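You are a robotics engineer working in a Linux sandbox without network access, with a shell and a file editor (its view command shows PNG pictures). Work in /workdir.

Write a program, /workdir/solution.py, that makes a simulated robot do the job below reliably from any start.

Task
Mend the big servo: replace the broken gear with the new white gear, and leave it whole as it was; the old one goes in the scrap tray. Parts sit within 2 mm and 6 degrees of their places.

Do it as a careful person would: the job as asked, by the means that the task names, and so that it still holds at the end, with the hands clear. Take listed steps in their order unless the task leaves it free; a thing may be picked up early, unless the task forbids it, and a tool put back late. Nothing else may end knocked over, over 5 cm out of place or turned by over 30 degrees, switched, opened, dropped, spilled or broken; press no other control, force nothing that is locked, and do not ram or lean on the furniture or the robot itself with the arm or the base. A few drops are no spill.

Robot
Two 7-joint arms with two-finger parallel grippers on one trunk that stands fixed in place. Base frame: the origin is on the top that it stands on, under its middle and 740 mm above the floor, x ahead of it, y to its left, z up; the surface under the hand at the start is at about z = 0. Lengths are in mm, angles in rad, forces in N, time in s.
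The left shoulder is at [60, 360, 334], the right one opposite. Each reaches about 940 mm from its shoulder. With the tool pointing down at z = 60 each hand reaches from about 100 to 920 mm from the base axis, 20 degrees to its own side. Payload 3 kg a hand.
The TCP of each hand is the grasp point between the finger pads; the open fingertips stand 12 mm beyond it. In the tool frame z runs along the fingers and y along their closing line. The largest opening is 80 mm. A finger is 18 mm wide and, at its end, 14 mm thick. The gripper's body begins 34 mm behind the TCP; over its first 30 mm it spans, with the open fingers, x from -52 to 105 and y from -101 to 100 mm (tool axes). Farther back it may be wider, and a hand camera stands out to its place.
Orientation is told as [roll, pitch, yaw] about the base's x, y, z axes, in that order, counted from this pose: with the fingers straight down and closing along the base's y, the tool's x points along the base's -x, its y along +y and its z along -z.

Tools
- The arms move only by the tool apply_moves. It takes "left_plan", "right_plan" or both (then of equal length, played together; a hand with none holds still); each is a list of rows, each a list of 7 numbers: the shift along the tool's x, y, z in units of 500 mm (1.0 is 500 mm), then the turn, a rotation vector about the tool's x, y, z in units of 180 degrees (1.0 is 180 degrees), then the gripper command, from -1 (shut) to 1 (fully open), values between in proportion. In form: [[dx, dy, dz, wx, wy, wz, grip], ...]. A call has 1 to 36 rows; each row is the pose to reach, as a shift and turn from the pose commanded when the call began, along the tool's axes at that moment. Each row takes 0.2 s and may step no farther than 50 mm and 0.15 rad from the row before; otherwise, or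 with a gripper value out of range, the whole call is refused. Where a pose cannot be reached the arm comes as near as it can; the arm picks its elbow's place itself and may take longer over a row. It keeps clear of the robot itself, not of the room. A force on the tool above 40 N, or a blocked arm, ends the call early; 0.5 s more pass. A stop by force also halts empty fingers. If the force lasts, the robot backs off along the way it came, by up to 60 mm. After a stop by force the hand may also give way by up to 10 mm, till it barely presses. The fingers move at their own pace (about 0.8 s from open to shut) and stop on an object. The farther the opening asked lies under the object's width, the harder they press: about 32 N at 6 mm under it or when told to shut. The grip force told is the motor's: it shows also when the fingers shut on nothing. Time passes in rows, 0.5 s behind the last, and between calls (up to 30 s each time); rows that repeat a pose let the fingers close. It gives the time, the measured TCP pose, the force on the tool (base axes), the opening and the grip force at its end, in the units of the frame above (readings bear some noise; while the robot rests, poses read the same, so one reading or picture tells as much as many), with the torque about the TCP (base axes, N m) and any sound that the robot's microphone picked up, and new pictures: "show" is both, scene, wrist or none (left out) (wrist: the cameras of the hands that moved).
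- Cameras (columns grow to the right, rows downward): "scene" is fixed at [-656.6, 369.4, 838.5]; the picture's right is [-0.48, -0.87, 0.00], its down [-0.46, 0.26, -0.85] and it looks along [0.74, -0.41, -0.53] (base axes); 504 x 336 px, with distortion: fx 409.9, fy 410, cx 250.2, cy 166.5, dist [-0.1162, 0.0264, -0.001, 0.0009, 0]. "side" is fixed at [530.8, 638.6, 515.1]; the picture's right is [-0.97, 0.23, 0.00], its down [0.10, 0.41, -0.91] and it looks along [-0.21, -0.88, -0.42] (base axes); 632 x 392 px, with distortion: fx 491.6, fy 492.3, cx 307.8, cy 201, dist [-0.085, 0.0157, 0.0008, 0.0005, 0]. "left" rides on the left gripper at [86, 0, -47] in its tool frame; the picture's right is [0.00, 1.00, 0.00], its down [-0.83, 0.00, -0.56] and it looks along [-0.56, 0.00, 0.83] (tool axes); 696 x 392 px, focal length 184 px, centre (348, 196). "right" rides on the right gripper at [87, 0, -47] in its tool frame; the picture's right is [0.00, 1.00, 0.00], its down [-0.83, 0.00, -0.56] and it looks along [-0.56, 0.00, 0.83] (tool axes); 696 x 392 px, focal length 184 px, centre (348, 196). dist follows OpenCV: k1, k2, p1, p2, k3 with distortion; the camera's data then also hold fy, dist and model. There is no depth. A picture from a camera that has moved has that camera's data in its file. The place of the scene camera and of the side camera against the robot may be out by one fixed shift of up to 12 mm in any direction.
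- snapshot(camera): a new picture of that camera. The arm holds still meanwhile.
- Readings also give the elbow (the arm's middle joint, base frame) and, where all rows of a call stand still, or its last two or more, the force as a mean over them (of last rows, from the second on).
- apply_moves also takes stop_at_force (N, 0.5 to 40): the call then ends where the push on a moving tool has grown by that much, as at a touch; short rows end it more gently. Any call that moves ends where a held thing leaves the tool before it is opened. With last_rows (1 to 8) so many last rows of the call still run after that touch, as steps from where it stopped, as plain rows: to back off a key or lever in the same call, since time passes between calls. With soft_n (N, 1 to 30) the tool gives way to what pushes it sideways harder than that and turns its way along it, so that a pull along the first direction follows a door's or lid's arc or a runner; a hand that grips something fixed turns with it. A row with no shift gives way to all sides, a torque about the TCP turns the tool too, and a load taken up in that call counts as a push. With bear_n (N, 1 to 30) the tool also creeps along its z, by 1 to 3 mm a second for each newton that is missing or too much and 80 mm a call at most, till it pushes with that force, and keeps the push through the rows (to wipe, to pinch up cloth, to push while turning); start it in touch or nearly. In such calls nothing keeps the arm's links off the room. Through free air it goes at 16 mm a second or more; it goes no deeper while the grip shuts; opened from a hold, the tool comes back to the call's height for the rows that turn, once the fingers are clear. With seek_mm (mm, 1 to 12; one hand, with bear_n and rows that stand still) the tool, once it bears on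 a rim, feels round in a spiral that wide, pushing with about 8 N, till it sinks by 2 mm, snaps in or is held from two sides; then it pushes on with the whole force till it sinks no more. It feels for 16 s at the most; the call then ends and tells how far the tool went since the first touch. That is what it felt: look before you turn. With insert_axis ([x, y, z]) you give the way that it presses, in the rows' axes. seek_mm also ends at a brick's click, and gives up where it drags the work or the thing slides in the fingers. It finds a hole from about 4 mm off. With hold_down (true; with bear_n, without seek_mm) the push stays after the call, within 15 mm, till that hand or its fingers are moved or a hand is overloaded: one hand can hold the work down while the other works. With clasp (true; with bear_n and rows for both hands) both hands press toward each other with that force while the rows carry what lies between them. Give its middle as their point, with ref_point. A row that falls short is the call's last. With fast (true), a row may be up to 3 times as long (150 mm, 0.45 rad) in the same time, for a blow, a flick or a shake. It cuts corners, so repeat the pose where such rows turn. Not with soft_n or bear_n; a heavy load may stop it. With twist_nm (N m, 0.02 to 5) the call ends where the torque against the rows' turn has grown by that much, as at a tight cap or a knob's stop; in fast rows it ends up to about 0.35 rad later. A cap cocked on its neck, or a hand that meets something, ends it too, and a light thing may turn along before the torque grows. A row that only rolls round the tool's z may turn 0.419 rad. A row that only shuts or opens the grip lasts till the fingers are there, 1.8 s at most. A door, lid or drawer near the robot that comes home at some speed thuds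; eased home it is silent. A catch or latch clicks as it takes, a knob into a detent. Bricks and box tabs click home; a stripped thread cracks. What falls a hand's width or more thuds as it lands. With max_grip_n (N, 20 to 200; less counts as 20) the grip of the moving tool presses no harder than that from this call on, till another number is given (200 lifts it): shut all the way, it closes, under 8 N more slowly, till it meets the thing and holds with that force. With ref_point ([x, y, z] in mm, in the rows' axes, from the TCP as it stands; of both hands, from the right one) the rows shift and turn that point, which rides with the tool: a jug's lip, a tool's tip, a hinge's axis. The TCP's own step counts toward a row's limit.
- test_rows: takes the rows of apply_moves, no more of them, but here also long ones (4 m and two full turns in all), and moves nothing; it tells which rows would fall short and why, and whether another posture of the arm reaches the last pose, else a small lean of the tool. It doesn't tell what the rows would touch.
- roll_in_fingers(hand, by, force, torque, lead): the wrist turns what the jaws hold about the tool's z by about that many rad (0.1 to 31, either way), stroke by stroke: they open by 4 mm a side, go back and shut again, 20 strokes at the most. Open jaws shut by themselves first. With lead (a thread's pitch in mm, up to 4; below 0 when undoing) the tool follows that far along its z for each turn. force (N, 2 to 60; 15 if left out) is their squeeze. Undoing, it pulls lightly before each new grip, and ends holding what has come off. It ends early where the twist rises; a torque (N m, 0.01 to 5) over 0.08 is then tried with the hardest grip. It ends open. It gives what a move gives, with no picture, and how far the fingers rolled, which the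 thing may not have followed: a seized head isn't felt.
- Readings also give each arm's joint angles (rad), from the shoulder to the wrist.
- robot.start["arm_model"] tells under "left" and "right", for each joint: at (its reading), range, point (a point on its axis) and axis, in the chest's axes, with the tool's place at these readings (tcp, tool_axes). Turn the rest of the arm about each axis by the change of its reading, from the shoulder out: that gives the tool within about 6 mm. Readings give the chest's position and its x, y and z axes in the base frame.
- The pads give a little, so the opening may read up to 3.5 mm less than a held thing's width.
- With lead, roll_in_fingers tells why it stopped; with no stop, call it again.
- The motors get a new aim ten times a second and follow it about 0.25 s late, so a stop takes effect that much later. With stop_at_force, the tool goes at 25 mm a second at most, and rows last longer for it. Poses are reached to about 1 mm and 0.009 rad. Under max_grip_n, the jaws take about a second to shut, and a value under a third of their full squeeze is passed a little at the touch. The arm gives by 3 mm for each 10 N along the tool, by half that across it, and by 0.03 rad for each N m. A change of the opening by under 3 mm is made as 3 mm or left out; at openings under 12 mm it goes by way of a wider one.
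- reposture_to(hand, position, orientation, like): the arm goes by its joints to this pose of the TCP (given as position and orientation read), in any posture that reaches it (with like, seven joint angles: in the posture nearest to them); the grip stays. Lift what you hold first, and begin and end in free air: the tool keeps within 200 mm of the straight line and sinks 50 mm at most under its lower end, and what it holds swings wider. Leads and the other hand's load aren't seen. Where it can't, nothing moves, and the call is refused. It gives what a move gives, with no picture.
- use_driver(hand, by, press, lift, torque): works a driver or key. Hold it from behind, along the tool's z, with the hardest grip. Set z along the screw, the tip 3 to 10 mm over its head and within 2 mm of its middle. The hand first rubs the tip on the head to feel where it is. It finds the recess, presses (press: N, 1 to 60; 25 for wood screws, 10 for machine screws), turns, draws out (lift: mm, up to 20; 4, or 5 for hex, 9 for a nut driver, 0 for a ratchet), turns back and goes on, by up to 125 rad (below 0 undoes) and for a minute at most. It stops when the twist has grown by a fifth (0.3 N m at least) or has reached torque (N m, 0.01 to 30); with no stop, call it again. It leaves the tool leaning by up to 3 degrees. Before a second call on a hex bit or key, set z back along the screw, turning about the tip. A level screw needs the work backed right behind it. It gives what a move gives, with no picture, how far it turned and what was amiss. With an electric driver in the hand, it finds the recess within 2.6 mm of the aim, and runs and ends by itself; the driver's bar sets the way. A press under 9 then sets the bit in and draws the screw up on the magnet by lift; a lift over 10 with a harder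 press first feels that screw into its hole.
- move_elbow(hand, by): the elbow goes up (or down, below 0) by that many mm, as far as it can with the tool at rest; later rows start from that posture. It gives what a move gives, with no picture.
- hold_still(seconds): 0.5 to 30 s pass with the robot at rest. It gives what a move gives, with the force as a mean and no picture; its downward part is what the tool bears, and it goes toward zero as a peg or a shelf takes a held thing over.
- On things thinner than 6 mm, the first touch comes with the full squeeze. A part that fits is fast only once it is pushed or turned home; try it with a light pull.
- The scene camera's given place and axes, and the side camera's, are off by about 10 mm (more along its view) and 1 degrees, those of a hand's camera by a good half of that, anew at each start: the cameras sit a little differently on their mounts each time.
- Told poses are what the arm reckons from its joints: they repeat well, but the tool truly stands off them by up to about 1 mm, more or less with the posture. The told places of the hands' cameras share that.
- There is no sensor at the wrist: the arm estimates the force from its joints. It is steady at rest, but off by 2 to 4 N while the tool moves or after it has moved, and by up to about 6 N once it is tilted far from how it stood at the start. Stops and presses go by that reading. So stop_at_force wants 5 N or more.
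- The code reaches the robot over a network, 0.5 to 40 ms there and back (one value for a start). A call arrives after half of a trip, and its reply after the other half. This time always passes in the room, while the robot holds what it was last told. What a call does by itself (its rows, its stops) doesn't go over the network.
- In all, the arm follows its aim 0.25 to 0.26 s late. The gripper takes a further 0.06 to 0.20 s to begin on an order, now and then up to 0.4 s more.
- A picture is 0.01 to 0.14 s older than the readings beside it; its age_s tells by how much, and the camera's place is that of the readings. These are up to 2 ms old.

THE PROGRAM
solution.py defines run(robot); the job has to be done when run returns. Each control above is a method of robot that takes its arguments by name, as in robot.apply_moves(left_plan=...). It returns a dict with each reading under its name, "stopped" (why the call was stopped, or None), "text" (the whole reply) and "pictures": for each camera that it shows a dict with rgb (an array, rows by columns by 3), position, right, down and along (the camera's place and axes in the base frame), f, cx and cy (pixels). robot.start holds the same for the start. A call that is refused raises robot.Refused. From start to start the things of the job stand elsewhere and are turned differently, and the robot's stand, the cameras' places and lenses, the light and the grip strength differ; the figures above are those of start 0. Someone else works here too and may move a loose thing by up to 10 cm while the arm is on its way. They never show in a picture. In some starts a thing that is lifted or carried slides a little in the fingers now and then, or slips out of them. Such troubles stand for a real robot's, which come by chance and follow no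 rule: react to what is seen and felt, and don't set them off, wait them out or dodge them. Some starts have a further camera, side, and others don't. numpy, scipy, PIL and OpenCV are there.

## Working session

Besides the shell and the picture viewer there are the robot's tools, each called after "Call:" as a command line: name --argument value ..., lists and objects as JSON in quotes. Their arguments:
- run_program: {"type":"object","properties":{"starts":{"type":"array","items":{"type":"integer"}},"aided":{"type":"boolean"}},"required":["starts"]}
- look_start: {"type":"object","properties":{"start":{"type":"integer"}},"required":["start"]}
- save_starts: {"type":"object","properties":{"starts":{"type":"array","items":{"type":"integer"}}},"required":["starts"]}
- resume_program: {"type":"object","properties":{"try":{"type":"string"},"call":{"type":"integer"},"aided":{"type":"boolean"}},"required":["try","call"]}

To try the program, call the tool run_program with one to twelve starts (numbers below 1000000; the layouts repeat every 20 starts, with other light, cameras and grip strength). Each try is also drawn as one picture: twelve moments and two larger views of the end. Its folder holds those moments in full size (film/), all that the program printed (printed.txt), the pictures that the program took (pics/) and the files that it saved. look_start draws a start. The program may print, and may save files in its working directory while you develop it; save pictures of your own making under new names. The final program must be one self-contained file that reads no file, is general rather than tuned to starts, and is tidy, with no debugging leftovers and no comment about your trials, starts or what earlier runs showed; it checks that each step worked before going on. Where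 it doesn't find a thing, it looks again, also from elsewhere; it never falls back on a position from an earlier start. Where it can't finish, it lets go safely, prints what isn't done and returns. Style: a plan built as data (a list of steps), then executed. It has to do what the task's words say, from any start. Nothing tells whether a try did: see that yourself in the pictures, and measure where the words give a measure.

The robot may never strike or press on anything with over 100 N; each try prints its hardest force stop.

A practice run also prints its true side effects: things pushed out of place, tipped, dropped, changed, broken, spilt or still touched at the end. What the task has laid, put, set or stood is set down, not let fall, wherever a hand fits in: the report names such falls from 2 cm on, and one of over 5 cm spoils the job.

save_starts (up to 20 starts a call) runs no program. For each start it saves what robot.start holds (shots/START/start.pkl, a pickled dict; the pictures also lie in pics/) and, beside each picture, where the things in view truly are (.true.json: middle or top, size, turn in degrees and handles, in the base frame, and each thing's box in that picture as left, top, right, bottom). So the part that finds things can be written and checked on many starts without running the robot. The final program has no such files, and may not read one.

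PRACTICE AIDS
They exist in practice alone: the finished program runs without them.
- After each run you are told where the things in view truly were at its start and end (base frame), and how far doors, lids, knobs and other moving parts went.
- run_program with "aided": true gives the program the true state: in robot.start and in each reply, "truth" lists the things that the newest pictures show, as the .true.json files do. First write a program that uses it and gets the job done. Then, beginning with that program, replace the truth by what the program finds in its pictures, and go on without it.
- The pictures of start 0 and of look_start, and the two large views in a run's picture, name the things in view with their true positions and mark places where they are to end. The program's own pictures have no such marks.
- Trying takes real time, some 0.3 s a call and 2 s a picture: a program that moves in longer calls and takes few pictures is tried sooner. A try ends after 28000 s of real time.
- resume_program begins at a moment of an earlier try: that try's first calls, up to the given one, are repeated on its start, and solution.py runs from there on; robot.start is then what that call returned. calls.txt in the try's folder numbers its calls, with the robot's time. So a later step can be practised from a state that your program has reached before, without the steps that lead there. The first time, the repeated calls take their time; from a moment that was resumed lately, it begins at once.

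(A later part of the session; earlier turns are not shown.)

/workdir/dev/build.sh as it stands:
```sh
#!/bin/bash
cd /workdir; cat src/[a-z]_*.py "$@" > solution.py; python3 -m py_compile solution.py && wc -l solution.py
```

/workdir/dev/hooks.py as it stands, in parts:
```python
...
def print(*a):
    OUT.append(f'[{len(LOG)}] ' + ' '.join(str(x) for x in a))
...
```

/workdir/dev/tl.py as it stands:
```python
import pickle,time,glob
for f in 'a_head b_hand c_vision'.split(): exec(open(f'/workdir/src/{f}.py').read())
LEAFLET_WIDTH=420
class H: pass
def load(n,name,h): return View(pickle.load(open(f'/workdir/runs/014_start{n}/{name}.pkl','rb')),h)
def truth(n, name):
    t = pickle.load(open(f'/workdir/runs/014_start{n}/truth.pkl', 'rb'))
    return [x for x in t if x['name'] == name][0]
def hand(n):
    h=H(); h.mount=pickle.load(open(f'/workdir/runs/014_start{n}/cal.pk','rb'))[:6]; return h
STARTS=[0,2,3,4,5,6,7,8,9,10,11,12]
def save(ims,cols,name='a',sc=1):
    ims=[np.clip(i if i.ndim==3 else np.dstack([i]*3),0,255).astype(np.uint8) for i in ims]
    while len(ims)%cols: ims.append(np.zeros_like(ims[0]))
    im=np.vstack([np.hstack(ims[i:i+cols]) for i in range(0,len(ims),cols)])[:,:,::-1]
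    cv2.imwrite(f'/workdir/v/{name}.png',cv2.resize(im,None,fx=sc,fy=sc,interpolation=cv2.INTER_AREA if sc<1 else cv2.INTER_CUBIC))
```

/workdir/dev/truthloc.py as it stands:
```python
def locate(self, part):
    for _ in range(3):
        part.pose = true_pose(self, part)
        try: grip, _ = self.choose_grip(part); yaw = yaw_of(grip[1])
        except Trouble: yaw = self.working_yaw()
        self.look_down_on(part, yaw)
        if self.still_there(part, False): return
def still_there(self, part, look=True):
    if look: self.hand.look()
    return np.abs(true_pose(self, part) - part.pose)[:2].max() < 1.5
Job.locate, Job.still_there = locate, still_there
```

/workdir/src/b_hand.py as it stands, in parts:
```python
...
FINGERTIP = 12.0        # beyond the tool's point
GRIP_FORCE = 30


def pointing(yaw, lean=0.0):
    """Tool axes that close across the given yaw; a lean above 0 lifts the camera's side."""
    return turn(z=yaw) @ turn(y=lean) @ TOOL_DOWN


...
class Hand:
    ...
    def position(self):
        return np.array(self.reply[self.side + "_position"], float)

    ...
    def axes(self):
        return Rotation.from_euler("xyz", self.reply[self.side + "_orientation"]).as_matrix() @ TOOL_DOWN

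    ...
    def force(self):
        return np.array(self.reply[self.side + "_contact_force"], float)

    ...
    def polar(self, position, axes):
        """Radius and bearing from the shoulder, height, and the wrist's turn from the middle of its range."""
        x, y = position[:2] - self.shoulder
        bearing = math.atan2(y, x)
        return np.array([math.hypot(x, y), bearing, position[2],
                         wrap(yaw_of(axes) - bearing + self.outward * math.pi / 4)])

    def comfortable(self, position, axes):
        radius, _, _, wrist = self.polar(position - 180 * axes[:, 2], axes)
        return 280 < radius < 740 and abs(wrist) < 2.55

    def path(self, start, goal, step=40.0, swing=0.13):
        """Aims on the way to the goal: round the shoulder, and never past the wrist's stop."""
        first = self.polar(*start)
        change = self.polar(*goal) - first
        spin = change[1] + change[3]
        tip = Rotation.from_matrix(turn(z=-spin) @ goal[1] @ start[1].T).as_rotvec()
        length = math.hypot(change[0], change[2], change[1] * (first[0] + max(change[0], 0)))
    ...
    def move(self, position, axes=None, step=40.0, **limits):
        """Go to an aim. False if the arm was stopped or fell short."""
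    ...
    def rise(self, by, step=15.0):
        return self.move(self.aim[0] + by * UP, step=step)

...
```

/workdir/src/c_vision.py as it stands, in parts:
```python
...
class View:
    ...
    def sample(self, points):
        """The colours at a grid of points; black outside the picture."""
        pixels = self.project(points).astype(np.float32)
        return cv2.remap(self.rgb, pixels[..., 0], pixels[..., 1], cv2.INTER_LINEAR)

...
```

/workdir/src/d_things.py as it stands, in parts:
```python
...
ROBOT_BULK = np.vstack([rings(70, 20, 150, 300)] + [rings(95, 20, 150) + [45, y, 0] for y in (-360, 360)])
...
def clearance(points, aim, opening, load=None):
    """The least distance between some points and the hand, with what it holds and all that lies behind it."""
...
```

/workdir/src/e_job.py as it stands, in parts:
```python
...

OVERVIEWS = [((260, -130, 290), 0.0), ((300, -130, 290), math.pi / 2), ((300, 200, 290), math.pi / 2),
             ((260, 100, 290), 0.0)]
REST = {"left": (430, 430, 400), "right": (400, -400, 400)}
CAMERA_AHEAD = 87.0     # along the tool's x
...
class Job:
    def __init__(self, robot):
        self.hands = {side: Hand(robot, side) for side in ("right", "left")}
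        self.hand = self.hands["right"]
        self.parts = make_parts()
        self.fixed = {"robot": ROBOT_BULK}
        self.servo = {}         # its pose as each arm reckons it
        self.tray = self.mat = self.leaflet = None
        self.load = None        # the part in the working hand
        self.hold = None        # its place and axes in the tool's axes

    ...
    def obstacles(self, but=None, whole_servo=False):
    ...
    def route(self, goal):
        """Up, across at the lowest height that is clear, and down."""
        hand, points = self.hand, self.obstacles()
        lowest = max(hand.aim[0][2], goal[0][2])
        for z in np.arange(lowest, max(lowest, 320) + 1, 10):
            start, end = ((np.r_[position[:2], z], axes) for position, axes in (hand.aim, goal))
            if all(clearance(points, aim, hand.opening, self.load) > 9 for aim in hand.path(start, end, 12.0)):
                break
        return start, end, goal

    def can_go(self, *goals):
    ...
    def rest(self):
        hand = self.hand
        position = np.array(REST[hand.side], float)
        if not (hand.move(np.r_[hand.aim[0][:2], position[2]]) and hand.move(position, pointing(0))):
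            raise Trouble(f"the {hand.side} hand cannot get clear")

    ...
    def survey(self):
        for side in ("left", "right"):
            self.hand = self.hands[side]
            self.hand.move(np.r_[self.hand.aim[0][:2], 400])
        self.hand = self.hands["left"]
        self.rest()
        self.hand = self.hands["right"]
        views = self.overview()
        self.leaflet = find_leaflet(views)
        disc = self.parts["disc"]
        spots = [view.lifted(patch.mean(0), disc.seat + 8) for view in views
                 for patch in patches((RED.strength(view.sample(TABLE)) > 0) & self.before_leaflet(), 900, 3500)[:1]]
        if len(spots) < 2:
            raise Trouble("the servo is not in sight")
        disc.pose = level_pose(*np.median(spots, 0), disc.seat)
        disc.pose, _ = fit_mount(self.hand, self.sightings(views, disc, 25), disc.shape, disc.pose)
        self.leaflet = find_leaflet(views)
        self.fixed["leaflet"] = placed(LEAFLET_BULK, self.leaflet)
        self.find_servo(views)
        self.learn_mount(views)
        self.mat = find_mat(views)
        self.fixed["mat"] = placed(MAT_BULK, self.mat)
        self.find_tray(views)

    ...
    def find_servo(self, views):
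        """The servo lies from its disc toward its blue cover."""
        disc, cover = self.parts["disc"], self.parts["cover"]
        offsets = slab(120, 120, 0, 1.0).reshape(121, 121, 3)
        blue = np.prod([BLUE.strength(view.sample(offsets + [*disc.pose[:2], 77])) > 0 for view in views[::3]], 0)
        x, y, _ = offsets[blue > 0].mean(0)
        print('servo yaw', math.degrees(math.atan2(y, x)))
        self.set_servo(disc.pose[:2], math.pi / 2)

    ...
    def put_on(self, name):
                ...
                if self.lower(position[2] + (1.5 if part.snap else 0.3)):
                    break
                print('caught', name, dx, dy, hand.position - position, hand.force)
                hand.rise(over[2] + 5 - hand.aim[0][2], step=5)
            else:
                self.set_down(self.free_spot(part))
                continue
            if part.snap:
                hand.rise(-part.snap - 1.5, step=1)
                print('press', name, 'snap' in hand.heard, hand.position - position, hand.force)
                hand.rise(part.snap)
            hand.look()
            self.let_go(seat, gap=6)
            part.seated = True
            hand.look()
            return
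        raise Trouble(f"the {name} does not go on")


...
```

```bash
cd /workdir && cut -c1-220 runs/016_start0/out.txt; echo ======; cut -c1-220 runs/016_start1/out.txt
```

```text
[0] survey
[13] servo yaw 96.96554454932166
[38] mount right 12 0.3907078615431304 [-3.202e+00  8.618e+00  6.107e+00  0.000e+00 -6.000e-03  3.000e-03] [252.58612151 -66.39906423]
[38] take_off disc
[51] closed disc 32.9 [-0.5   0.39 12.8 ]
[53]    >> heard: pop
[63] take_off cover
[73] closed cover 31.4 [ 0.05  0.39 24.1 ]
[75]    >> heard: pop
[85] take_off output gear
[98] closed output gear 24.4 [-0.33  0.21 12.6 ]
[110] take_off brass gear
[123] closed brass gear 24.4 [ 0.56  0.24 12.1 ]
[135] scrap broken gear
[150] closed broken gear 24.4 [-0.05 -0.89 12.4 ]
[166] put_on white gear
[183] closed white gear 24.1 [ 0.1  -0.33 13.8 ]
[206] put_on brass gear
[219] closed brass gear 24.1 [ 0.12 -0.25 12.8 ]
[240] put_on output gear
[253] closed output gear 24.4 [-0.18  0.32 13.1 ]
[255]    >> stopped in row 4 (right hand): the held thing left the tool; the commanded pose is now the measured one
[255]    STOP stopped in row 4 (right hand): the held thing left the tool; the commanded pose is now the measured one [339.4, -39.3, 42.6] put_on/pick_up/rise/move
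[255]    SLID output gear [ 0.2 -0.1  1.1  0. ] -> [-0.5 -1.2 30.6  0. ] tcp [339.4, -39.3, 42.6] w 0.0 put_on/pick_up/rise/move
[272] closed output gear 24.1 [ 0.26  0.03 12.8 ]
[289] put_on cover
[306] closed cover 31.4 [-0.45 -0.33 24.4 ]
[333]    >> heard: snap
[333] press cover True [ 0.41387849 -0.14828781 -0.20033485] [ -1.5 -10.4  34. ]
[338] put_on disc
[355] closed disc 32.9 [ 0.47 -0.38 13.5 ]
[370]    >> heard: snap
[370]    >> stopped in row 6 (right hand): the force on the tool passed its limit at 46 N (the readings are from after the stop); the commanded pose is now the me
[370]    STOP stopped in row 6 (right hand): the force on the tool passed its limit at 46 N (the readings are from after the stop); the commanded pose is now the measured one [253.3, -64.7, 92.6] put_on/rise/move
[370] press disc True [0.71387849 1.22423247 0.09902334] [ 0.5  0.2 -0.7]
[371]    >> heard: pop
[373]    SLID servo disc [1.1 0.2 8.5 0. ] -> [1.4 6.1 9.6 0. ] tcp [253.2, -65.6, 100.5] w 45.9 put_on/let_go/set_jaws
[374]    MOVED servo disc [247.0, -67.0, 91.0] -> [171.0, -59.0, 9.0] yaw -99.0 -117.0 tilt 168 tcp [253.3, -66.3, 134.9] put_on/let_go/rise/move
[375] rest
[376]    MOVED servo disc [171.0, -58.0, 8.0] -> [171.0, -58.0, 5.0] yaw -119.0 -142.0 tilt 180 tcp [252.9, -67.2, 401.7] rest/move
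======
[0] survey
[13] servo yaw 100.9087235268516
[38] mount right 12 0.4475488479042643 [-2.685e+00  1.008e+00  1.332e+00 -4.000e-03  4.000e-03  2.000e-03] [253.07135294  33.45169693]
[38] take_off disc
[48] closed disc 33.0 [-0.05 -0.05 13.  ]
[50]    >> heard: pop
[60] take_off cover
[71] closed cover 31.5 [ 0.25 -0.09 24.3 ]
[73]    >> heard: pop
[83] take_off output gear
[96] closed output gear 24.4 [-0.09 -0.05 13.1 ]
[108] take_off brass gear
[121] closed brass gear 24.2 [-0.16 -0.04 13.8 ]
[127]    >> the right upper arm leant on something, up to 75 N
[127]    >> hardest press of base, trunk or arm so far: 68 N
[127]    >> stopped in row 8 (right hand): the arm was blocked (upper arm on something outside); the commanded pose is now the measured one
[127]    STOP stopped in row 8 (right hand): the arm was blocked (upper arm on something outside); the commanded pose is now the measured one [160.1, -23.0, 272.1] take_off/set_down/go/move
[128]    >> hardest press of base, trunk or arm so far: 68 N
[130]    >> hardest press of base, trunk or arm so far: 68 N
[131]    >> hardest press of base, trunk or arm so far: 68 N
[132]    >> hardest press of base, trunk or arm so far: 68 N
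[133]    >> hardest press of base, trunk or arm so far: 68 N
[133] scrap broken gear
[134]    >> the right upper arm leant on something, up to 124 N
[134]    >> hardest press of base, trunk or arm so far: 91 N
[134]    >> stopped in row 6 (right hand): the arm was blocked (upper arm on something outside); the commanded pose is now the measured one
[134]    STOP stopped in row 6 (right hand): the arm was blocked (upper arm on something outside); the commanded pose is now the measured one [139.9, -49.0, 216.1] scrap/lift_out/go/move
[135]    >> the right upper arm leant on something, up to 92 N
[135]    >> hardest press of base, trunk or arm so far: 91 N
[135]    >> stopped in row 2 (right hand): the arm was blocked (upper arm on something outside); the commanded pose is now the measured one
[135]    STOP stopped in row 2 (right hand): the arm was blocked (upper arm on something outside); the commanded pose is now the measured one [139.6, -38.0, 233.0] scrap/lift_out/go/move
[136]    >> the right upper arm leant on something, up to 66 N
[136]    >> hardest press of base, trunk or arm so far: 91 N
[136]    >> stopped in row 2 (right hand): the arm was blocked (upper arm on something outside); the commanded pose is now the measured one
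[136]    STOP stopped in row 2 (right hand): the arm was blocked (upper arm on something outside); the commanded pose is now the measured one [139.0, -26.7, 252.7] scrap/lift_out/go/move
[136] not done: the broken gear does not come off
```

```bash
cd /workdir && python3 - <<'E'
import pickle,numpy as np
L=pickle.load(open('runs/016_start1/log.pkl','rb'))
for i in range(120,136):
    e=L[i]; print(i+1,e['right_position'],e['right_elbow'],e['right_joint angles'])
for n in (0,1):
    L=pickle.load(open(f'runs/016_start{n}/log.pkl','rb'))
    for s in ('right','left'):
        E=np.array([e[s+'_elbow'] for e in L]); print(n,s,E.min(0),E.max(0))
E
ls runs/016_start1/film | head -20
```

```text
121 [253.0, 52.2, 71.3] [127.0, -209.2, 616.0] [1.171, 0.276, -0.031, 2.541, 0.031, 0.318, -0.463]
122 [253.0, 52.2, 71.3] [127.0, -209.2, 616.0] [1.171, 0.276, -0.031, 2.541, 0.031, 0.318, -0.463]
123 [252.9, 52.1, 75.2] [126.0, -211.9, 616.9] [1.171, 0.265, -0.033, 2.545, 0.03, 0.326, -0.461]
124 [252.9, 52.1, 95.7] [119.0, -228.1, 627.0] [1.169, 0.204, -0.033, 2.552, 0.021, 0.38, -0.454]
125 [252.9, 52.1, 95.7] [119.0, -228.1, 627.0] [1.169, 0.204, -0.033, 2.552, 0.021, 0.38, -0.454]
126 [253.2, 52.4, 276.0] [67.0, -346.1, 660.1] [1.14, -0.206, -0.007, 2.459, 0.0, 0.883, -0.438]
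127 [160.1, -23.0, 272.1] [43.0, -451.1, 647.0] [1.337, -0.541, -0.056, 2.765, -0.04, 0.915, -1.049]
128 [139.2, -60.1, 16.3] [103.0, -195.1, 613.0] [1.325, 0.293, -0.012, 2.929, -0.009, -0.082, -1.04]
129 [139.2, -60.1, 16.3] [103.0, -195.1, 613.0] [1.325, 0.293, -0.012, 2.929, -0.009, -0.082, -1.04]
130 [140.1, -59.9, 14.8] [103.0, -192.9, 611.0] [1.323, 0.302, -0.012, 2.925, -0.01, -0.087, -1.042]
131 [140.1, -60.0, 13.7] [104.1, -192.1, 609.9] [1.321, 0.305, -0.012, 2.923, -0.01, -0.089, -1.042]
132 [140.0, -60.1, 13.0] [104.0, -190.9, 609.9] [1.321, 0.309, -0.012, 2.923, -0.01, -0.093, -1.04]
133 [139.8, -60.7, 48.2] [92.2, -239.1, 636.1] [1.323, 0.138, -0.016, 2.967, -0.017, 0.035, -1.037]
134 [139.9, -49.0, 216.1] [48.1, -449.0, 647.9] [1.375, -0.532, -0.065, 2.927, -0.052, 0.745, -1.005]
135 [139.6, -38.0, 233.0] [47.1, -448.8, 647.7] [1.379, -0.532, -0.054, 2.873, -0.044, 0.801, -1.0]
136 [139.0, -26.7, 252.7] [47.1, -448.8, 647.7] [1.382, -0.536, -0.045, 2.817, -0.035, 0.86, -0.998]
0 right [-150.1 -413.9  548. ] [ 267.9 -201.2  660. ]
0 left [-49.  164.9 566. ] [240.  401.9 660.1]
1 right [-114.9 -451.1  559. ] [ 211.9 -136.1  660.1]
1 left [-46.1 349.9 642.9] [ 71.9 367.1 660. ]
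00_0s.png
01_14s.png
02_30s.png
03_42s.png
04_54s.png
05_65s.png
06_84s.png
07_95s.png
08_106s.png
09_118s.png
10_147s.png
11_158s.png
```

View /workdir/runs/016_start1/film.png

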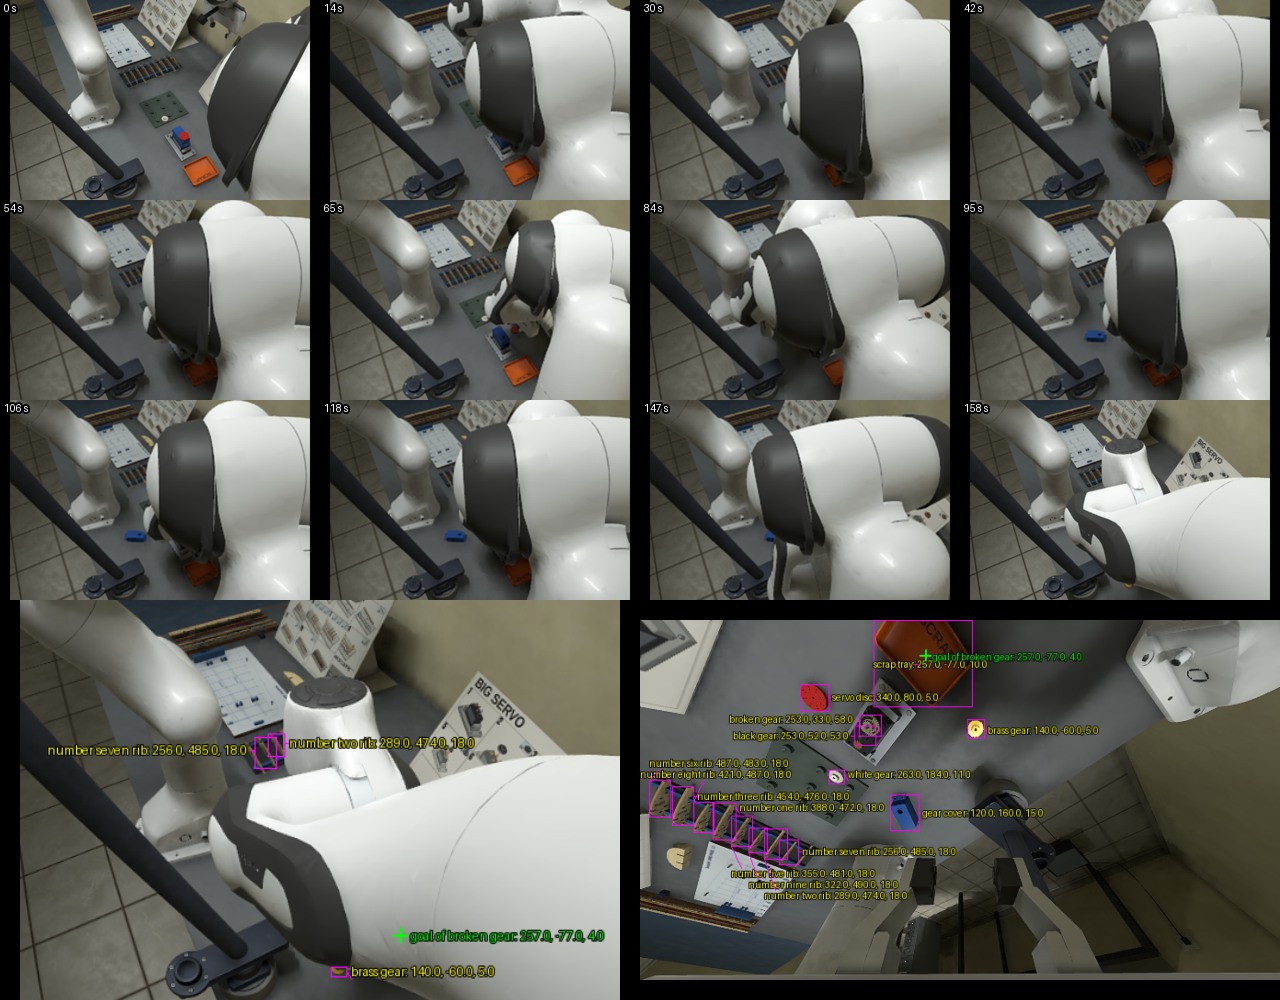

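```bash
cd /workdir && python3 - <<'E'
import pickle,numpy as np
for n in range(20):
    s=pickle.load(open(f'shots/{n}/start.pkl','rb'))
    print(n,[(k,np.round(p['position']).astype(int).tolist(),np.round(p['along'],1).tolist()) for k,p in s['pictures'].items() if k in('scene','side')],'eL',np.round(s['left_elbow']).astype(int),'eR',np.round(s['right_elbow']).astype(int))
E
```

```text
0 [('scene', [-657, 369, 838], [0.7, -0.4, -0.5]), ('side', [531, 639, 515], [-0.2, -0.9, -0.4])] eL [240 258 587] eR [ -27 -352  649]
1 [('scene', [-57, -342, 779], [0.3, 0.6, -0.7]), ('side', [67, 1095, 552], [0.3, -0.9, -0.3])] eL [ 97 347 658] eR [ 115 -334  655]
2 [('scene', [-532, 555, 904], [0.6, -0.5, -0.6]), ('side', [314, 820, 460], [0.0, -0.9, -0.3])] eL [ 91 350 659] eR [ 102 -341  657]
3 [('scene', [451, 461, 832], [-0.2, -0.5, -0.8]), ('side', [-44, -299, 1282], [0.2, 0.2, -0.9])] eL [122 334 654] eR [  48 -351  660]
4 [('scene', [186, 572, 755], [0.1, -0.7, -0.8]), ('side', [147, 1124, 496], [0.2, -0.9, -0.3])] eL [ 41 334 659] eR [ 118 -330  654]
5 [('scene', [-95, -2, 861], [0.4, -0.0, -0.9]), ('side', [384, 802, 383], [-0.0, -1.0, -0.3])] eL [216 322 618] eR [  96 -353  659]
6 [('scene', [-327, 315, 612], [0.7, -0.5, -0.5]), ('side', [-1063, 640, 620], [0.8, -0.4, -0.3])] eL [144 345 649] eR [ 180 -339  637]
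7 [('scene', [-92, 9, 864], [0.4, 0.1, -0.9]), ('side', [284, 876, 379], [0.1, -1.0, -0.3])] eL [100 355 658] eR [ 134 -346  652]
8 [('scene', [248, 751, 581], [0.0, -0.8, -0.5]), ('side', [69, 25, 975], [0.2, -0.0, -1.0])] eL [ 53 354 660] eR [ 102 -342  657]
9 [('scene', [-88, 355, 833], [0.3, -0.6, -0.7]), ('side', [376, 705, 489], [-0.1, -0.9, -0.4])] eL [199 303 624] eR [  95 -356  659]
10 [('scene', [414, 704, 641], [-0.3, -0.8, -0.6]), ('side', [28, 69, 973], [0.2, -0.1, -1.0])] eL [ 84 354 660] eR [ 122 -330  653]
11 [('scene', [248, 993, 850], [0.0, -0.8, -0.6]), ('side', [13, -15, 977], [0.4, -0.0, -0.9])] eL [ 60 350 660] eR [ 164 -336  643]
12 [('scene', [461, 632, 786], [-0.3, -0.6, -0.7]), ('side', [59, 818, 400], [0.5, -0.8, -0.3])] eL [161 345 644] eR [ 167 -340  642]
13 [('scene', [-165, -348, 827], [0.4, 0.5, -0.7]), ('side', [172, 784, 502], [0.2, -0.9, -0.4])] eL [ 18 350 658] eR [ 134 -344  652]
14 [('scene', [190, 646, 777], [0.3, -0.6, -0.8]), ('side', [29, 47, 968], [0.3, 0.0, -0.9])] eL [127 356 654] eR [ 101 -339  657]
15 [('scene', [29, 623, 629], [0.5, -0.7, -0.5]), ('side', [568, 729, 317], [-0.4, -0.9, -0.2])] eL [117 344 655] eR [  73 -309  656]
16 [('scene', [-94, 14, 863], [0.4, 0.1, -0.9]), ('side', [540, 714, 485], [-0.4, -0.8, -0.4])] eL [ 70 347 660] eR [ 131 -348  653]
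17 [('scene', [510, 519, 617], [-0.4, -0.7, -0.6]), ('side', [-50, -99, 929], [0.4, 0.0, -0.9])] eL [138 309 647] eR [ -85 -367  627]
18 [('scene', [179, 696, 740], [0.3, -0.7, -0.6]), ('side', [-490, -412, 438], [0.8, 0.5, -0.3])] eL [132 345 652] eR [  90 -346  659]
19 [('scene', [-93, 15, 864], [0.4, 0.1, -0.9]), ('side', [599, 792, 398], [-0.4, -0.9, -0.3])] eL [ 36 357 660] eR [ 171 -334  640]
```

```bash
cd /workdir && cat > dev/t5.py <<'E'
exec(open('/workdir/dev/tl.py').read())
G=np.stack(np.meshgrid(np.arange(0,900,4.),np.arange(-900,500,4.),[0.],indexing='ij'),-1)[:,:,0]
ims=[]
for n in STARTS:
    im=np.ascontiguousarray(np.clip(load(n,'ov0',hand(n)).sample(G)*1.5,0,255).astype(np.uint8))
    for y in (-700,-600,-500): cv2.line(im,((y+900)//4,0),((y+900)//4,30),(255,0,0))
    ims.append(im)
save(ims,4)
E
python3 dev/t5.py
```

```text
(no output)
```

View /workdir/v/a.png

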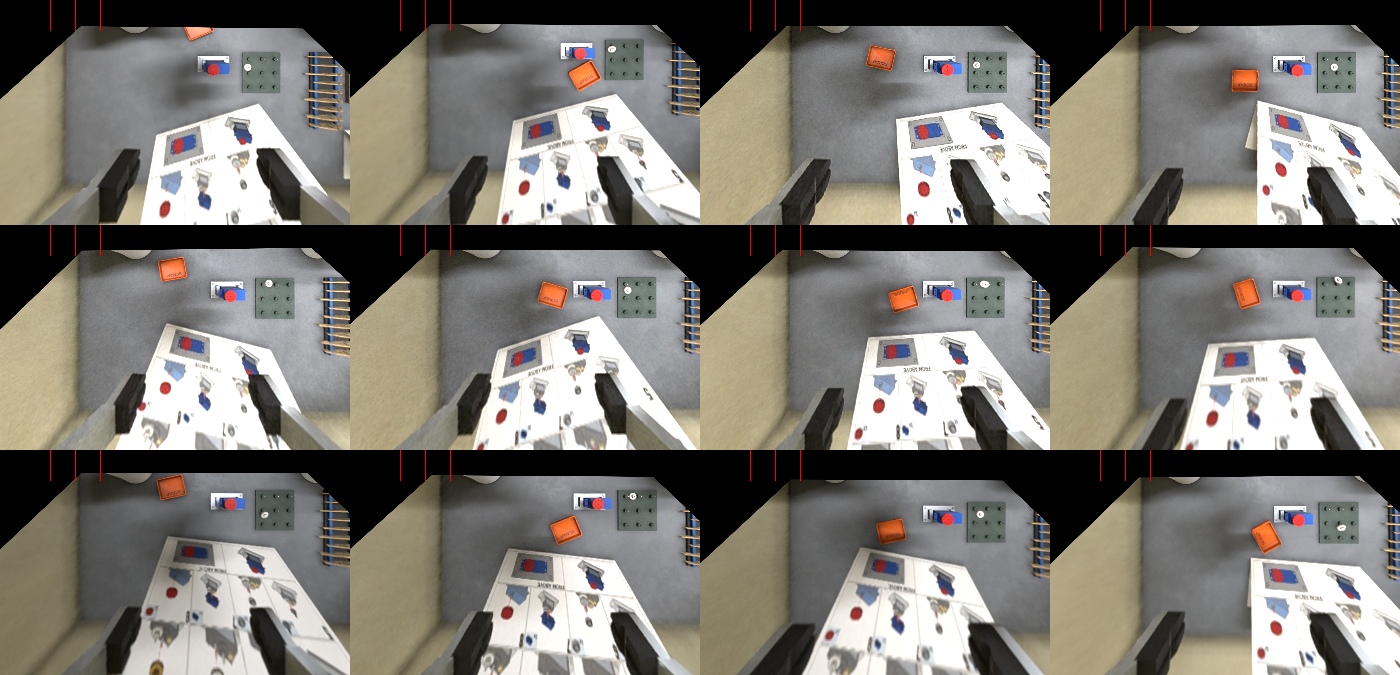

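View /workdir/shots/1/pics/000_side.png

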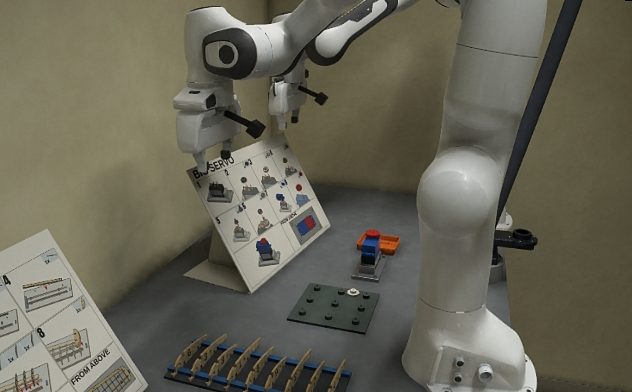

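```bash
cd /workdir
python3 - <<'E'
s=open('src/b_hand.py').read()
s=s.replace('''    def comfortable(self, position, axes):
        radius, _, _, wrist = self.polar(position - 180 * axes[:, 2], axes)
        return 280 < radius < 740 and abs(wrist) < 2.55
''','''    def comfortable(self, position, axes):
        """Whether the arm holds this aim with ease, and without its elbow swinging out toward a side wall."""
        radius, bearing, z, wrist = self.polar(position - WRIST_HEIGHT * axes[:, 2], axes)
        ahead, above = radius - WRIST_OFFSET, z - SHOULDER_HEIGHT
        span = math.hypot(ahead, above)
        slope = math.atan2(above, ahead) + math.acos(
            np.clip((UPPER_ARM ** 2 + span ** 2 - FOREARM ** 2) / (2 * UPPER_ARM * span), -1, 1))
        elbow_out = self.outward * UPPER_ARM * math.cos(slope) * math.sin(bearing)
        return 280 < radius < 740 and abs(wrist) < 2.55 and (elbow_out < 50 or slope < math.pi / 2)
''')
s=s.replace("GRIP_FORCE = 30\n","GRIP_FORCE = 30\nSHOULDER_HEIGHT, UPPER_ARM, FOREARM, WRIST_OFFSET, WRIST_HEIGHT = 334.0, 327.0, 393.0, 88.0, 207.0\n")
open('src/b_hand.py','w').write(s)
s=open('src/e_job.py').read()
s=s.replace('''OVERVIEWS = [((260, -130, 290), 0.0), ((300, -130, 290), math.pi / 2), ((300, 200, 290), math.pi / 2),
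             ((260, 100, 290), 0.0)]
REST = {"left": (430, 430, 400), "right": (400, -400, 400)}''','''OVERVIEWS = [((370, -150, 250), math.pi / 2), ((300, -30, 250), 0.0), ((250, 90, 260), 0.0),
             ((290, 200, 230), math.pi / 2)]
REST = {"left": (430, 430, 380), "right": (430, -330, 380)}''')
s=s.replace('''        self.fixed = {"robot": ROBOT_BULK}
''','''        self.fixed = {"robot": ROBOT_BULK}
''')
s=s.replace('''        hand, points = self.hand, self.obstacles()
        lowest = max(hand.aim[0][2], goal[0][2])
        for z in np.arange(lowest, max(lowest, 320) + 1, 10):
            start, end = ((np.r_[position[:2], z], axes) for position, axes in (hand.aim, goal))
            if all(clearance(points, aim, hand.opening, self.load) > 9 for aim in hand.path(start, end, 12.0)):
                break
        return start, end, goal
''','''        hand, points = self.hand, self.obstacles()[len(ROBOT_BULK):]
        lowest = max(hand.aim[0][2], goal[0][2])
        for z in np.arange(lowest, max(lowest, 190) + 1, 10):
            start, end = ((np.r_[position[:2], z], axes) for position, axes in (hand.aim, goal))
            if all(clearance(points, aim, hand.opening, self.load) > 9 for aim in hand.path(start, end, 12.0)):
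                break
        if z > 200 and goal[0][2] < z:
            return start, (np.r_[goal[0][:2], max(goal[0][2], 200)], goal[1]), goal
        return start, end, goal
''')
s=s.replace("self.hand.move(np.r_[self.hand.aim[0][:2], 400])","self.hand.move(np.r_[self.hand.aim[0][:2], 380])")
s=s.replace('''        if not (hand.move(np.r_[hand.aim[0][:2], position[2]]) and hand.move(position, pointing(0))):''','''        if not (hand.rise(max(0, 150 - hand.aim[0][2]), step=30) and hand.move(position, pointing(0))):''')
s=s.replace("for view in views[::3]], 0)","for view in views[1:3]], 0)")
s=s.replace('''                hand.rise(-part.snap - 1.5, step=1)
                print('press', name, 'snap' in hand.heard, hand.position - position, hand.force)
                hand.rise(part.snap)
''','''                level = hand.aim[0][2]
                for _ in range(10):
                    hand.rise(-1.2, step=0.6)
                    print('press', name, 'snap' in hand.heard, (hand.position - position).round(1), hand.force)
                    if 'snap' in hand.heard or hand.force[2] > 32:
                        break
                hand.rise(hand.position[2] - hand.aim[0][2] - 0.5)
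''')
open('src/e_job.py','w').write(s)
E
dev/build.sh dev/hooks.py dev/truthloc.py
```

```text
933 solution.py
```

Call:
run_program --starts '[1,2,3,4,5,6]' --aided true

```text
start 1: the program ran to its end; ended at 373 s after 408 calls; force stops 0; side effects: none; picture: runs/017_start1/film.png
truly, at the start (base frame, mm): white gear middle [263.0, 184.0, 11.0], turned -80.0 degrees; gear cover middle [253.0, 50.0, 63.0], turned -90.0 degrees; servo disc middle [253.0, 33.0, 84.0], turned -90.0 degrees; scrap tray top [257.0, -77.0, 4.0], turned 177.0 degrees; servo leaflet middle [539.0, 26.0, 133.0], turned -98.0 degrees; number six rib middle [487.0, 483.0, 18.0], turned -180.0 degrees; number three rib middle [454.0, 476.0, 18.0], turned -180.0 degrees; number eight rib middle [421.0, 487.0, 18.0], turned -180.0 degrees; number one rib middle [388.0, 472.0, 18.0], turned -180.0 degrees; number five rib middle [355.0, 481.0, 18.0], turned -180.0 degrees; scrap tray middle [257.0, -77.0, 10.0], turned 177.0 degrees; number nine rib middle [322.0, 490.0, 18.0], turned -180.0 degrees; number two rib middle [289.0, 474.0, 18.0], turned -180.0 degrees
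truly, at the end (base frame, mm): white gear middle [253.0, 33.0, 58.0], turned -150.0 degrees; gear cover middle [253.0, 50.0, 63.0], turned -90.0 degrees; servo disc middle [253.0, 33.0, 84.0], turned -85.0 degrees; broken gear middle [258.0, -76.0, 9.0], turned -96.0 degrees; scrap tray top [258.0, -76.0, 4.0], turned 177.0 degrees; number three rib middle [454.0, 476.0, 18.0], turned -180.0 degrees; number eight rib middle [421.0, 487.0, 18.0], turned -180.0 degrees; number one rib middle [388.0, 472.0, 18.0], turned -180.0 degrees; number six rib middle [487.0, 483.0, 18.0], turned -180.0 degrees; number five rib middle [355.0, 481.0, 18.0], turned -180.0 degrees; number nine rib middle [322.0, 490.0, 18.0], turned -180.0 degrees; number two rib middle [289.0, 474.0, 18.0], turned -180.0 degrees; number seven rib middle [256.0, 485.0, 18.0], turned -180.0 degrees; number four rib middle [223.0, 478.0, 18.0], turned -180.0 degrees
calls 376 cpu 10 | last: [374] rest

start 2: the program ran to its end; ended at 387 s after 408 calls; force stops 0; side effects: none; picture: runs/017_start2/film.png
truly, at the start (base frame, mm): white gear middle [196.0, 133.0, 16.0], turned -105.0 degrees; gear cover middle [203.0, 0.0, 63.0], turned -90.0 degrees; servo disc middle [203.0, -17.0, 84.0], turned -90.0 degrees; scrap tray top [296.0, 29.0, 4.0], turned -60.0 degrees; servo leaflet middle [520.0, -20.0, 133.0], turned -75.0 degrees; number six rib middle [437.0, 433.0, 18.0], turned -180.0 degrees; number three rib middle [404.0, 426.0, 18.0], turned -180.0 degrees; number eight rib middle [371.0, 437.0, 18.0], turned -180.0 degrees; number one rib middle [338.0, 422.0, 18.0], turned -180.0 degrees; number five rib middle [305.0, 431.0, 18.0], turned -180.0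 degrees; number nine rib middle [272.0, 440.0, 18.0], turned -180.0 degrees; number two rib middle [239.0, 424.0, 18.0], turned -180.0 degrees
truly, at the end (base frame, mm): white gear middle [203.0, -17.0, 58.0], turned -172.0 degrees; gear cover middle [203.0, 0.0, 63.0], turned -90.0 degrees; servo disc middle [203.0, -17.0, 84.0], turned -90.0 degrees; broken gear middle [305.0, 35.0, 9.0], turned 30.0 degrees; scrap tray top [296.0, 29.0, 4.0], turned -60.0 degrees; number six rib middle [437.0, 433.0, 18.0], turned -180.0 degrees; number three rib middle [404.0, 426.0, 18.0], turned -180.0 degrees; number eight rib middle [371.0, 437.0, 18.0], turned -180.0 degrees; number one rib middle [338.0, 422.0, 18.0], turned -180.0 degrees; number five rib middle [305.0, 431.0, 18.0], turned -180.0 degrees; number nine rib middle [272.0, 440.0, 18.0], turned -180.0 degrees; number two rib middle [239.0, 424.0, 18.0], turned -180.0 degrees; number seven rib middle [206.0, 435.0, 18.0], turned -180.0 degrees; servo leaflet middle [520.0, -20.0, 133.0], turned -75.0 degrees; wing tip block middle [408.0, 663.0, 8.0], turned 0.0 degrees; wing leaflet middle [561.0, 730.0, 133.0], turned -90.0 degrees
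calls 375 cpu 10 | last: [373] rest

start 3: the program ran to its end; ended at 153 s after 155 calls; force stops 0; side effects: none; picture: runs/017_start3/film.png
truly, at the start (base frame, mm): white gear middle [258.0, 193.0, 11.0], turned -97.0 degrees; gear cover middle [253.0, 50.0, 63.0], turned -90.0 degrees; servo disc middle [253.0, 33.0, 84.0], turned -90.0 degrees; scrap tray top [229.0, -176.0, 4.0], turned -102.0 degrees; servo leaflet middle [535.0, 104.0, 133.0], turned -81.0 degrees; number six rib middle [487.0, 483.0, 18.0], turned -180.0 degrees; number three rib middle [454.0, 476.0, 18.0], turned 180.0 degrees; number eight rib middle [421.0, 487.0, 18.0], turned -180.0 degrees; number one rib middle [388.0, 471.0, 18.0], turned 180.0 degrees; number five rib middle [355.0, 480.0, 18.0], turned -180.0 degrees
truly, at the end (base frame, mm): black gear middle [253.0, 52.0, 53.0], turned -90.0 degrees; white gear middle [258.0, 193.0, 11.0], turned -97.0 degrees; brass gear middle [342.0, 60.0, 5.0], turned 2.0 degrees; output gear middle [241.0, -60.0, 12.0], turned -90.0 degrees; ball bearing middle [241.0, -60.0, 8.0], turned -90.0 degrees; gear cover middle [121.0, 160.0, 15.0], turned -33.0 degrees; servo disc middle [320.0, -81.0, 5.0], turned -90.0 degrees; broken gear middle [253.0, 33.0, 58.0], turned -90.0 degrees; scrap tray top [229.0, -176.0, 4.0], turned -102.0 degrees; servo leaflet middle [535.0, 104.0, 133.0], turned -81.0 degrees; scrap tray middle [229.0, -176.0, 10.0], turned -102.0 degrees; number three rib middle [454.0, 476.0, 18.0], turned 180.0 degrees; number eight rib middle [421.0, 487.0, 18.0], turned -180.0 degrees; number one rib middle [388.0, 471.0, 18.0], turned 180.0 degrees; number six rib middle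 [487.0, 483.0, 18.0], turned -180.0 degrees; number five rib middle [355.0, 480.0, 18.0], turned -180.0 degrees
calls 141 cpu 8 | last: [141] not done: the right hand cannot get clear

start 4: the program ran to its end; ended at 295 s after 321 calls; force stops 0; side effects: none; picture: runs/017_start4/film.png
truly, at the start (base frame, mm): white gear middle [265.0, 225.0, 11.0], turned -60.0 degrees; gear cover middle [253.0, 50.0, 63.0], turned -90.0 degrees; servo disc middle [253.0, 33.0, 84.0], turned -90.0 degrees; scrap tray top [313.0, -121.0, 4.0], turned -91.0 degrees; servo leaflet middle [544.0, 106.0, 133.0], turned -105.0 degrees; scrap tray middle [313.0, -121.0, 10.0], turned -91.0 degrees; number three rib middle [454.0, 476.0, 18.0], turned 180.0 degrees; number six rib middle [487.0, 483.0, 18.0], turned -180.0 degrees; number one rib middle [388.0, 471.0, 18.0], turned 180.0 degrees; number eight rib middle [421.0, 487.0, 18.0], turned -180.0 degrees; number five rib middle [355.0, 480.0, 18.0], turned -180.0 degrees
truly, at the end (base frame, mm): black gear middle [253.0, 52.0, 53.0], turned -90.0 degrees; white gear middle [253.0, 33.0, 58.0], turned 31.0 degrees; brass gear middle [253.0, 52.0, 63.0], turned -90.0 degrees; output gear middle [253.0, 33.0, 74.0], turned -90.0 degrees; ball bearing middle [253.0, 33.0, 70.0], turned -90.0 degrees; gear cover middle [42.0, 210.0, 15.0], turned -33.0 degrees; servo disc middle [201.0, -80.0, 5.0], turned -90.0 degrees; broken gear middle [325.0, -121.0, 9.0], turned 180.0 degrees; scrap tray top [313.0, -121.0, 4.0], turned -91.0 degrees; number four rib middle [223.0, 478.0, 18.0], turned -180.0 degrees; scrap tray middle [313.0, -121.0, 10.0], turned -91.0 degrees; number seven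 rib middle [256.0, 485.0, 18.0], turned -180.0 degrees; number two rib middle [289.0, 474.0, 18.0], turned -180.0 degrees; number three rib middle [454.0, 476.0, 18.0], turned 180.0 degrees; number eight rib middle [421.0, 487.0, 18.0], turned -180.0 degrees; number one rib middle [388.0, 471.0, 18.0], turned 180.0 degrees
calls 285 cpu 10 | last: [285] not done: no hand fits round the cover

start 5: the program ran to its end; ended at 478 s after 480 calls; force stops 1, the hardest at 40 N; side effects: none; picture: runs/017_start5/film.png
truly, at the start (base frame, mm): white gear middle [228.0, 162.0, 11.0], turned -97.0 degrees; gear cover middle [253.0, 0.0, 63.0], turned -90.0 degrees; servo disc middle [253.0, -17.0, 84.0], turned -90.0 degrees; scrap tray top [173.0, -209.0, 4.0], turned -80.0 degrees; servo leaflet middle [531.0, -56.0, 133.0], turned -104.0 degrees; number six rib middle [487.0, 433.0, 18.0], turned -180.0 degrees; number three rib middle [454.0, 426.0, 18.0], turned 180.0 degrees
truly, at the end (base frame, mm): white gear middle [253.0, -17.0, 58.0], turned -98.0 degrees; gear cover middle [253.0, 0.0, 63.0], turned -90.0 degrees; servo disc middle [253.0, -17.0, 84.0], turned -90.0 degrees; broken gear middle [186.0, -206.0, 9.0], turned -170.0 degrees; scrap tray top [173.0, -209.0, 4.0], turned -80.0 degrees; number eight rib middle [421.0, 437.0, 18.0], turned -180.0 degrees; number three rib middle [454.0, 426.0, 18.0], turned 180.0 degrees; number one rib middle [388.0, 421.0, 18.0], turned 180.0 degrees; number six rib middle [487.0, 433.0, 18.0], turned -180.0 degrees; number five rib middle [355.0, 430.0, 18.0], turned -180.0 degrees; number nine rib middle [322.0, 439.0, 18.0], turned -180.0 degrees; number two rib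 middle [289.0, 424.0, 18.0], turned -180.0 degrees; number seven rib middle [256.0, 435.0, 18.0], turned -180.0 degrees; servo leaflet middle [531.0, -56.0, 133.0], turned -104.0 degrees; wing tip block middle [458.0, 662.0, 8.0], turned 0.0 degrees
calls 449 cpu 10 | last: [447] rest

start 6: the program ran to its end; ended at 412 s after 441 calls; force stops 0; side effects: none; picture: runs/017_start6/film.png
truly, at the start (base frame, mm): white gear middle [257.0, 199.0, 11.0], turned -99.0 degrees; gear cover middle [253.0, 50.0, 63.0], turned -90.0 degrees; servo disc middle [253.0, 33.0, 84.0], turned -90.0 degrees; scrap tray top [273.0, -93.0, 4.0], turned -106.0 degrees; servo leaflet middle [518.0, -78.0, 133.0], turned -71.0 degrees; number six rib middle [487.0, 483.0, 18.0], turned -180.0 degrees; number three rib middle [454.0, 476.0, 18.0], turned 180.0 degrees; number eight rib middle [421.0, 487.0, 18.0], turned -180.0 degrees; number one rib middle [388.0, 471.0, 18.0], turned 180.0 degrees
truly, at the end (base frame, mm): white gear middle [253.0, 33.0, 58.0], turned 59.0 degrees; gear cover middle [253.0, 50.0, 63.0], turned -90.0 degrees; servo disc middle [253.0, 33.0, 84.0], turned -101.0 degrees; broken gear middle [274.0, -92.0, 9.0], turned -46.0 degrees; scrap tray top [273.0, -93.0, 4.0], turned -106.0 degrees; number three rib middle [454.0, 476.0, 18.0], turned 180.0 degrees; number eight rib middle [421.0, 487.0, 18.0], turned -180.0 degrees; number one rib middle [388.0, 471.0, 18.0], turned 180.0 degrees; number six rib middle [487.0, 483.0, 18.0], turned -180.0 degrees; number five rib middle [355.0, 480.0, 18.0], turned -180.0 degrees; number nine rib middle [322.0, 489.0, 18.0], turned -180.0 degrees; number two rib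 middle [289.0, 474.0, 18.0], turned -180.0 degrees; servo leaflet middle [518.0, -78.0, 133.0], turned -71.0 degrees; number seven rib middle [256.0, 485.0, 18.0], turned -180.0 degrees; number four rib middle [223.0, 478.0, 18.0], turned -180.0 degrees
calls 393 cpu 10 | last: [391] rest
```

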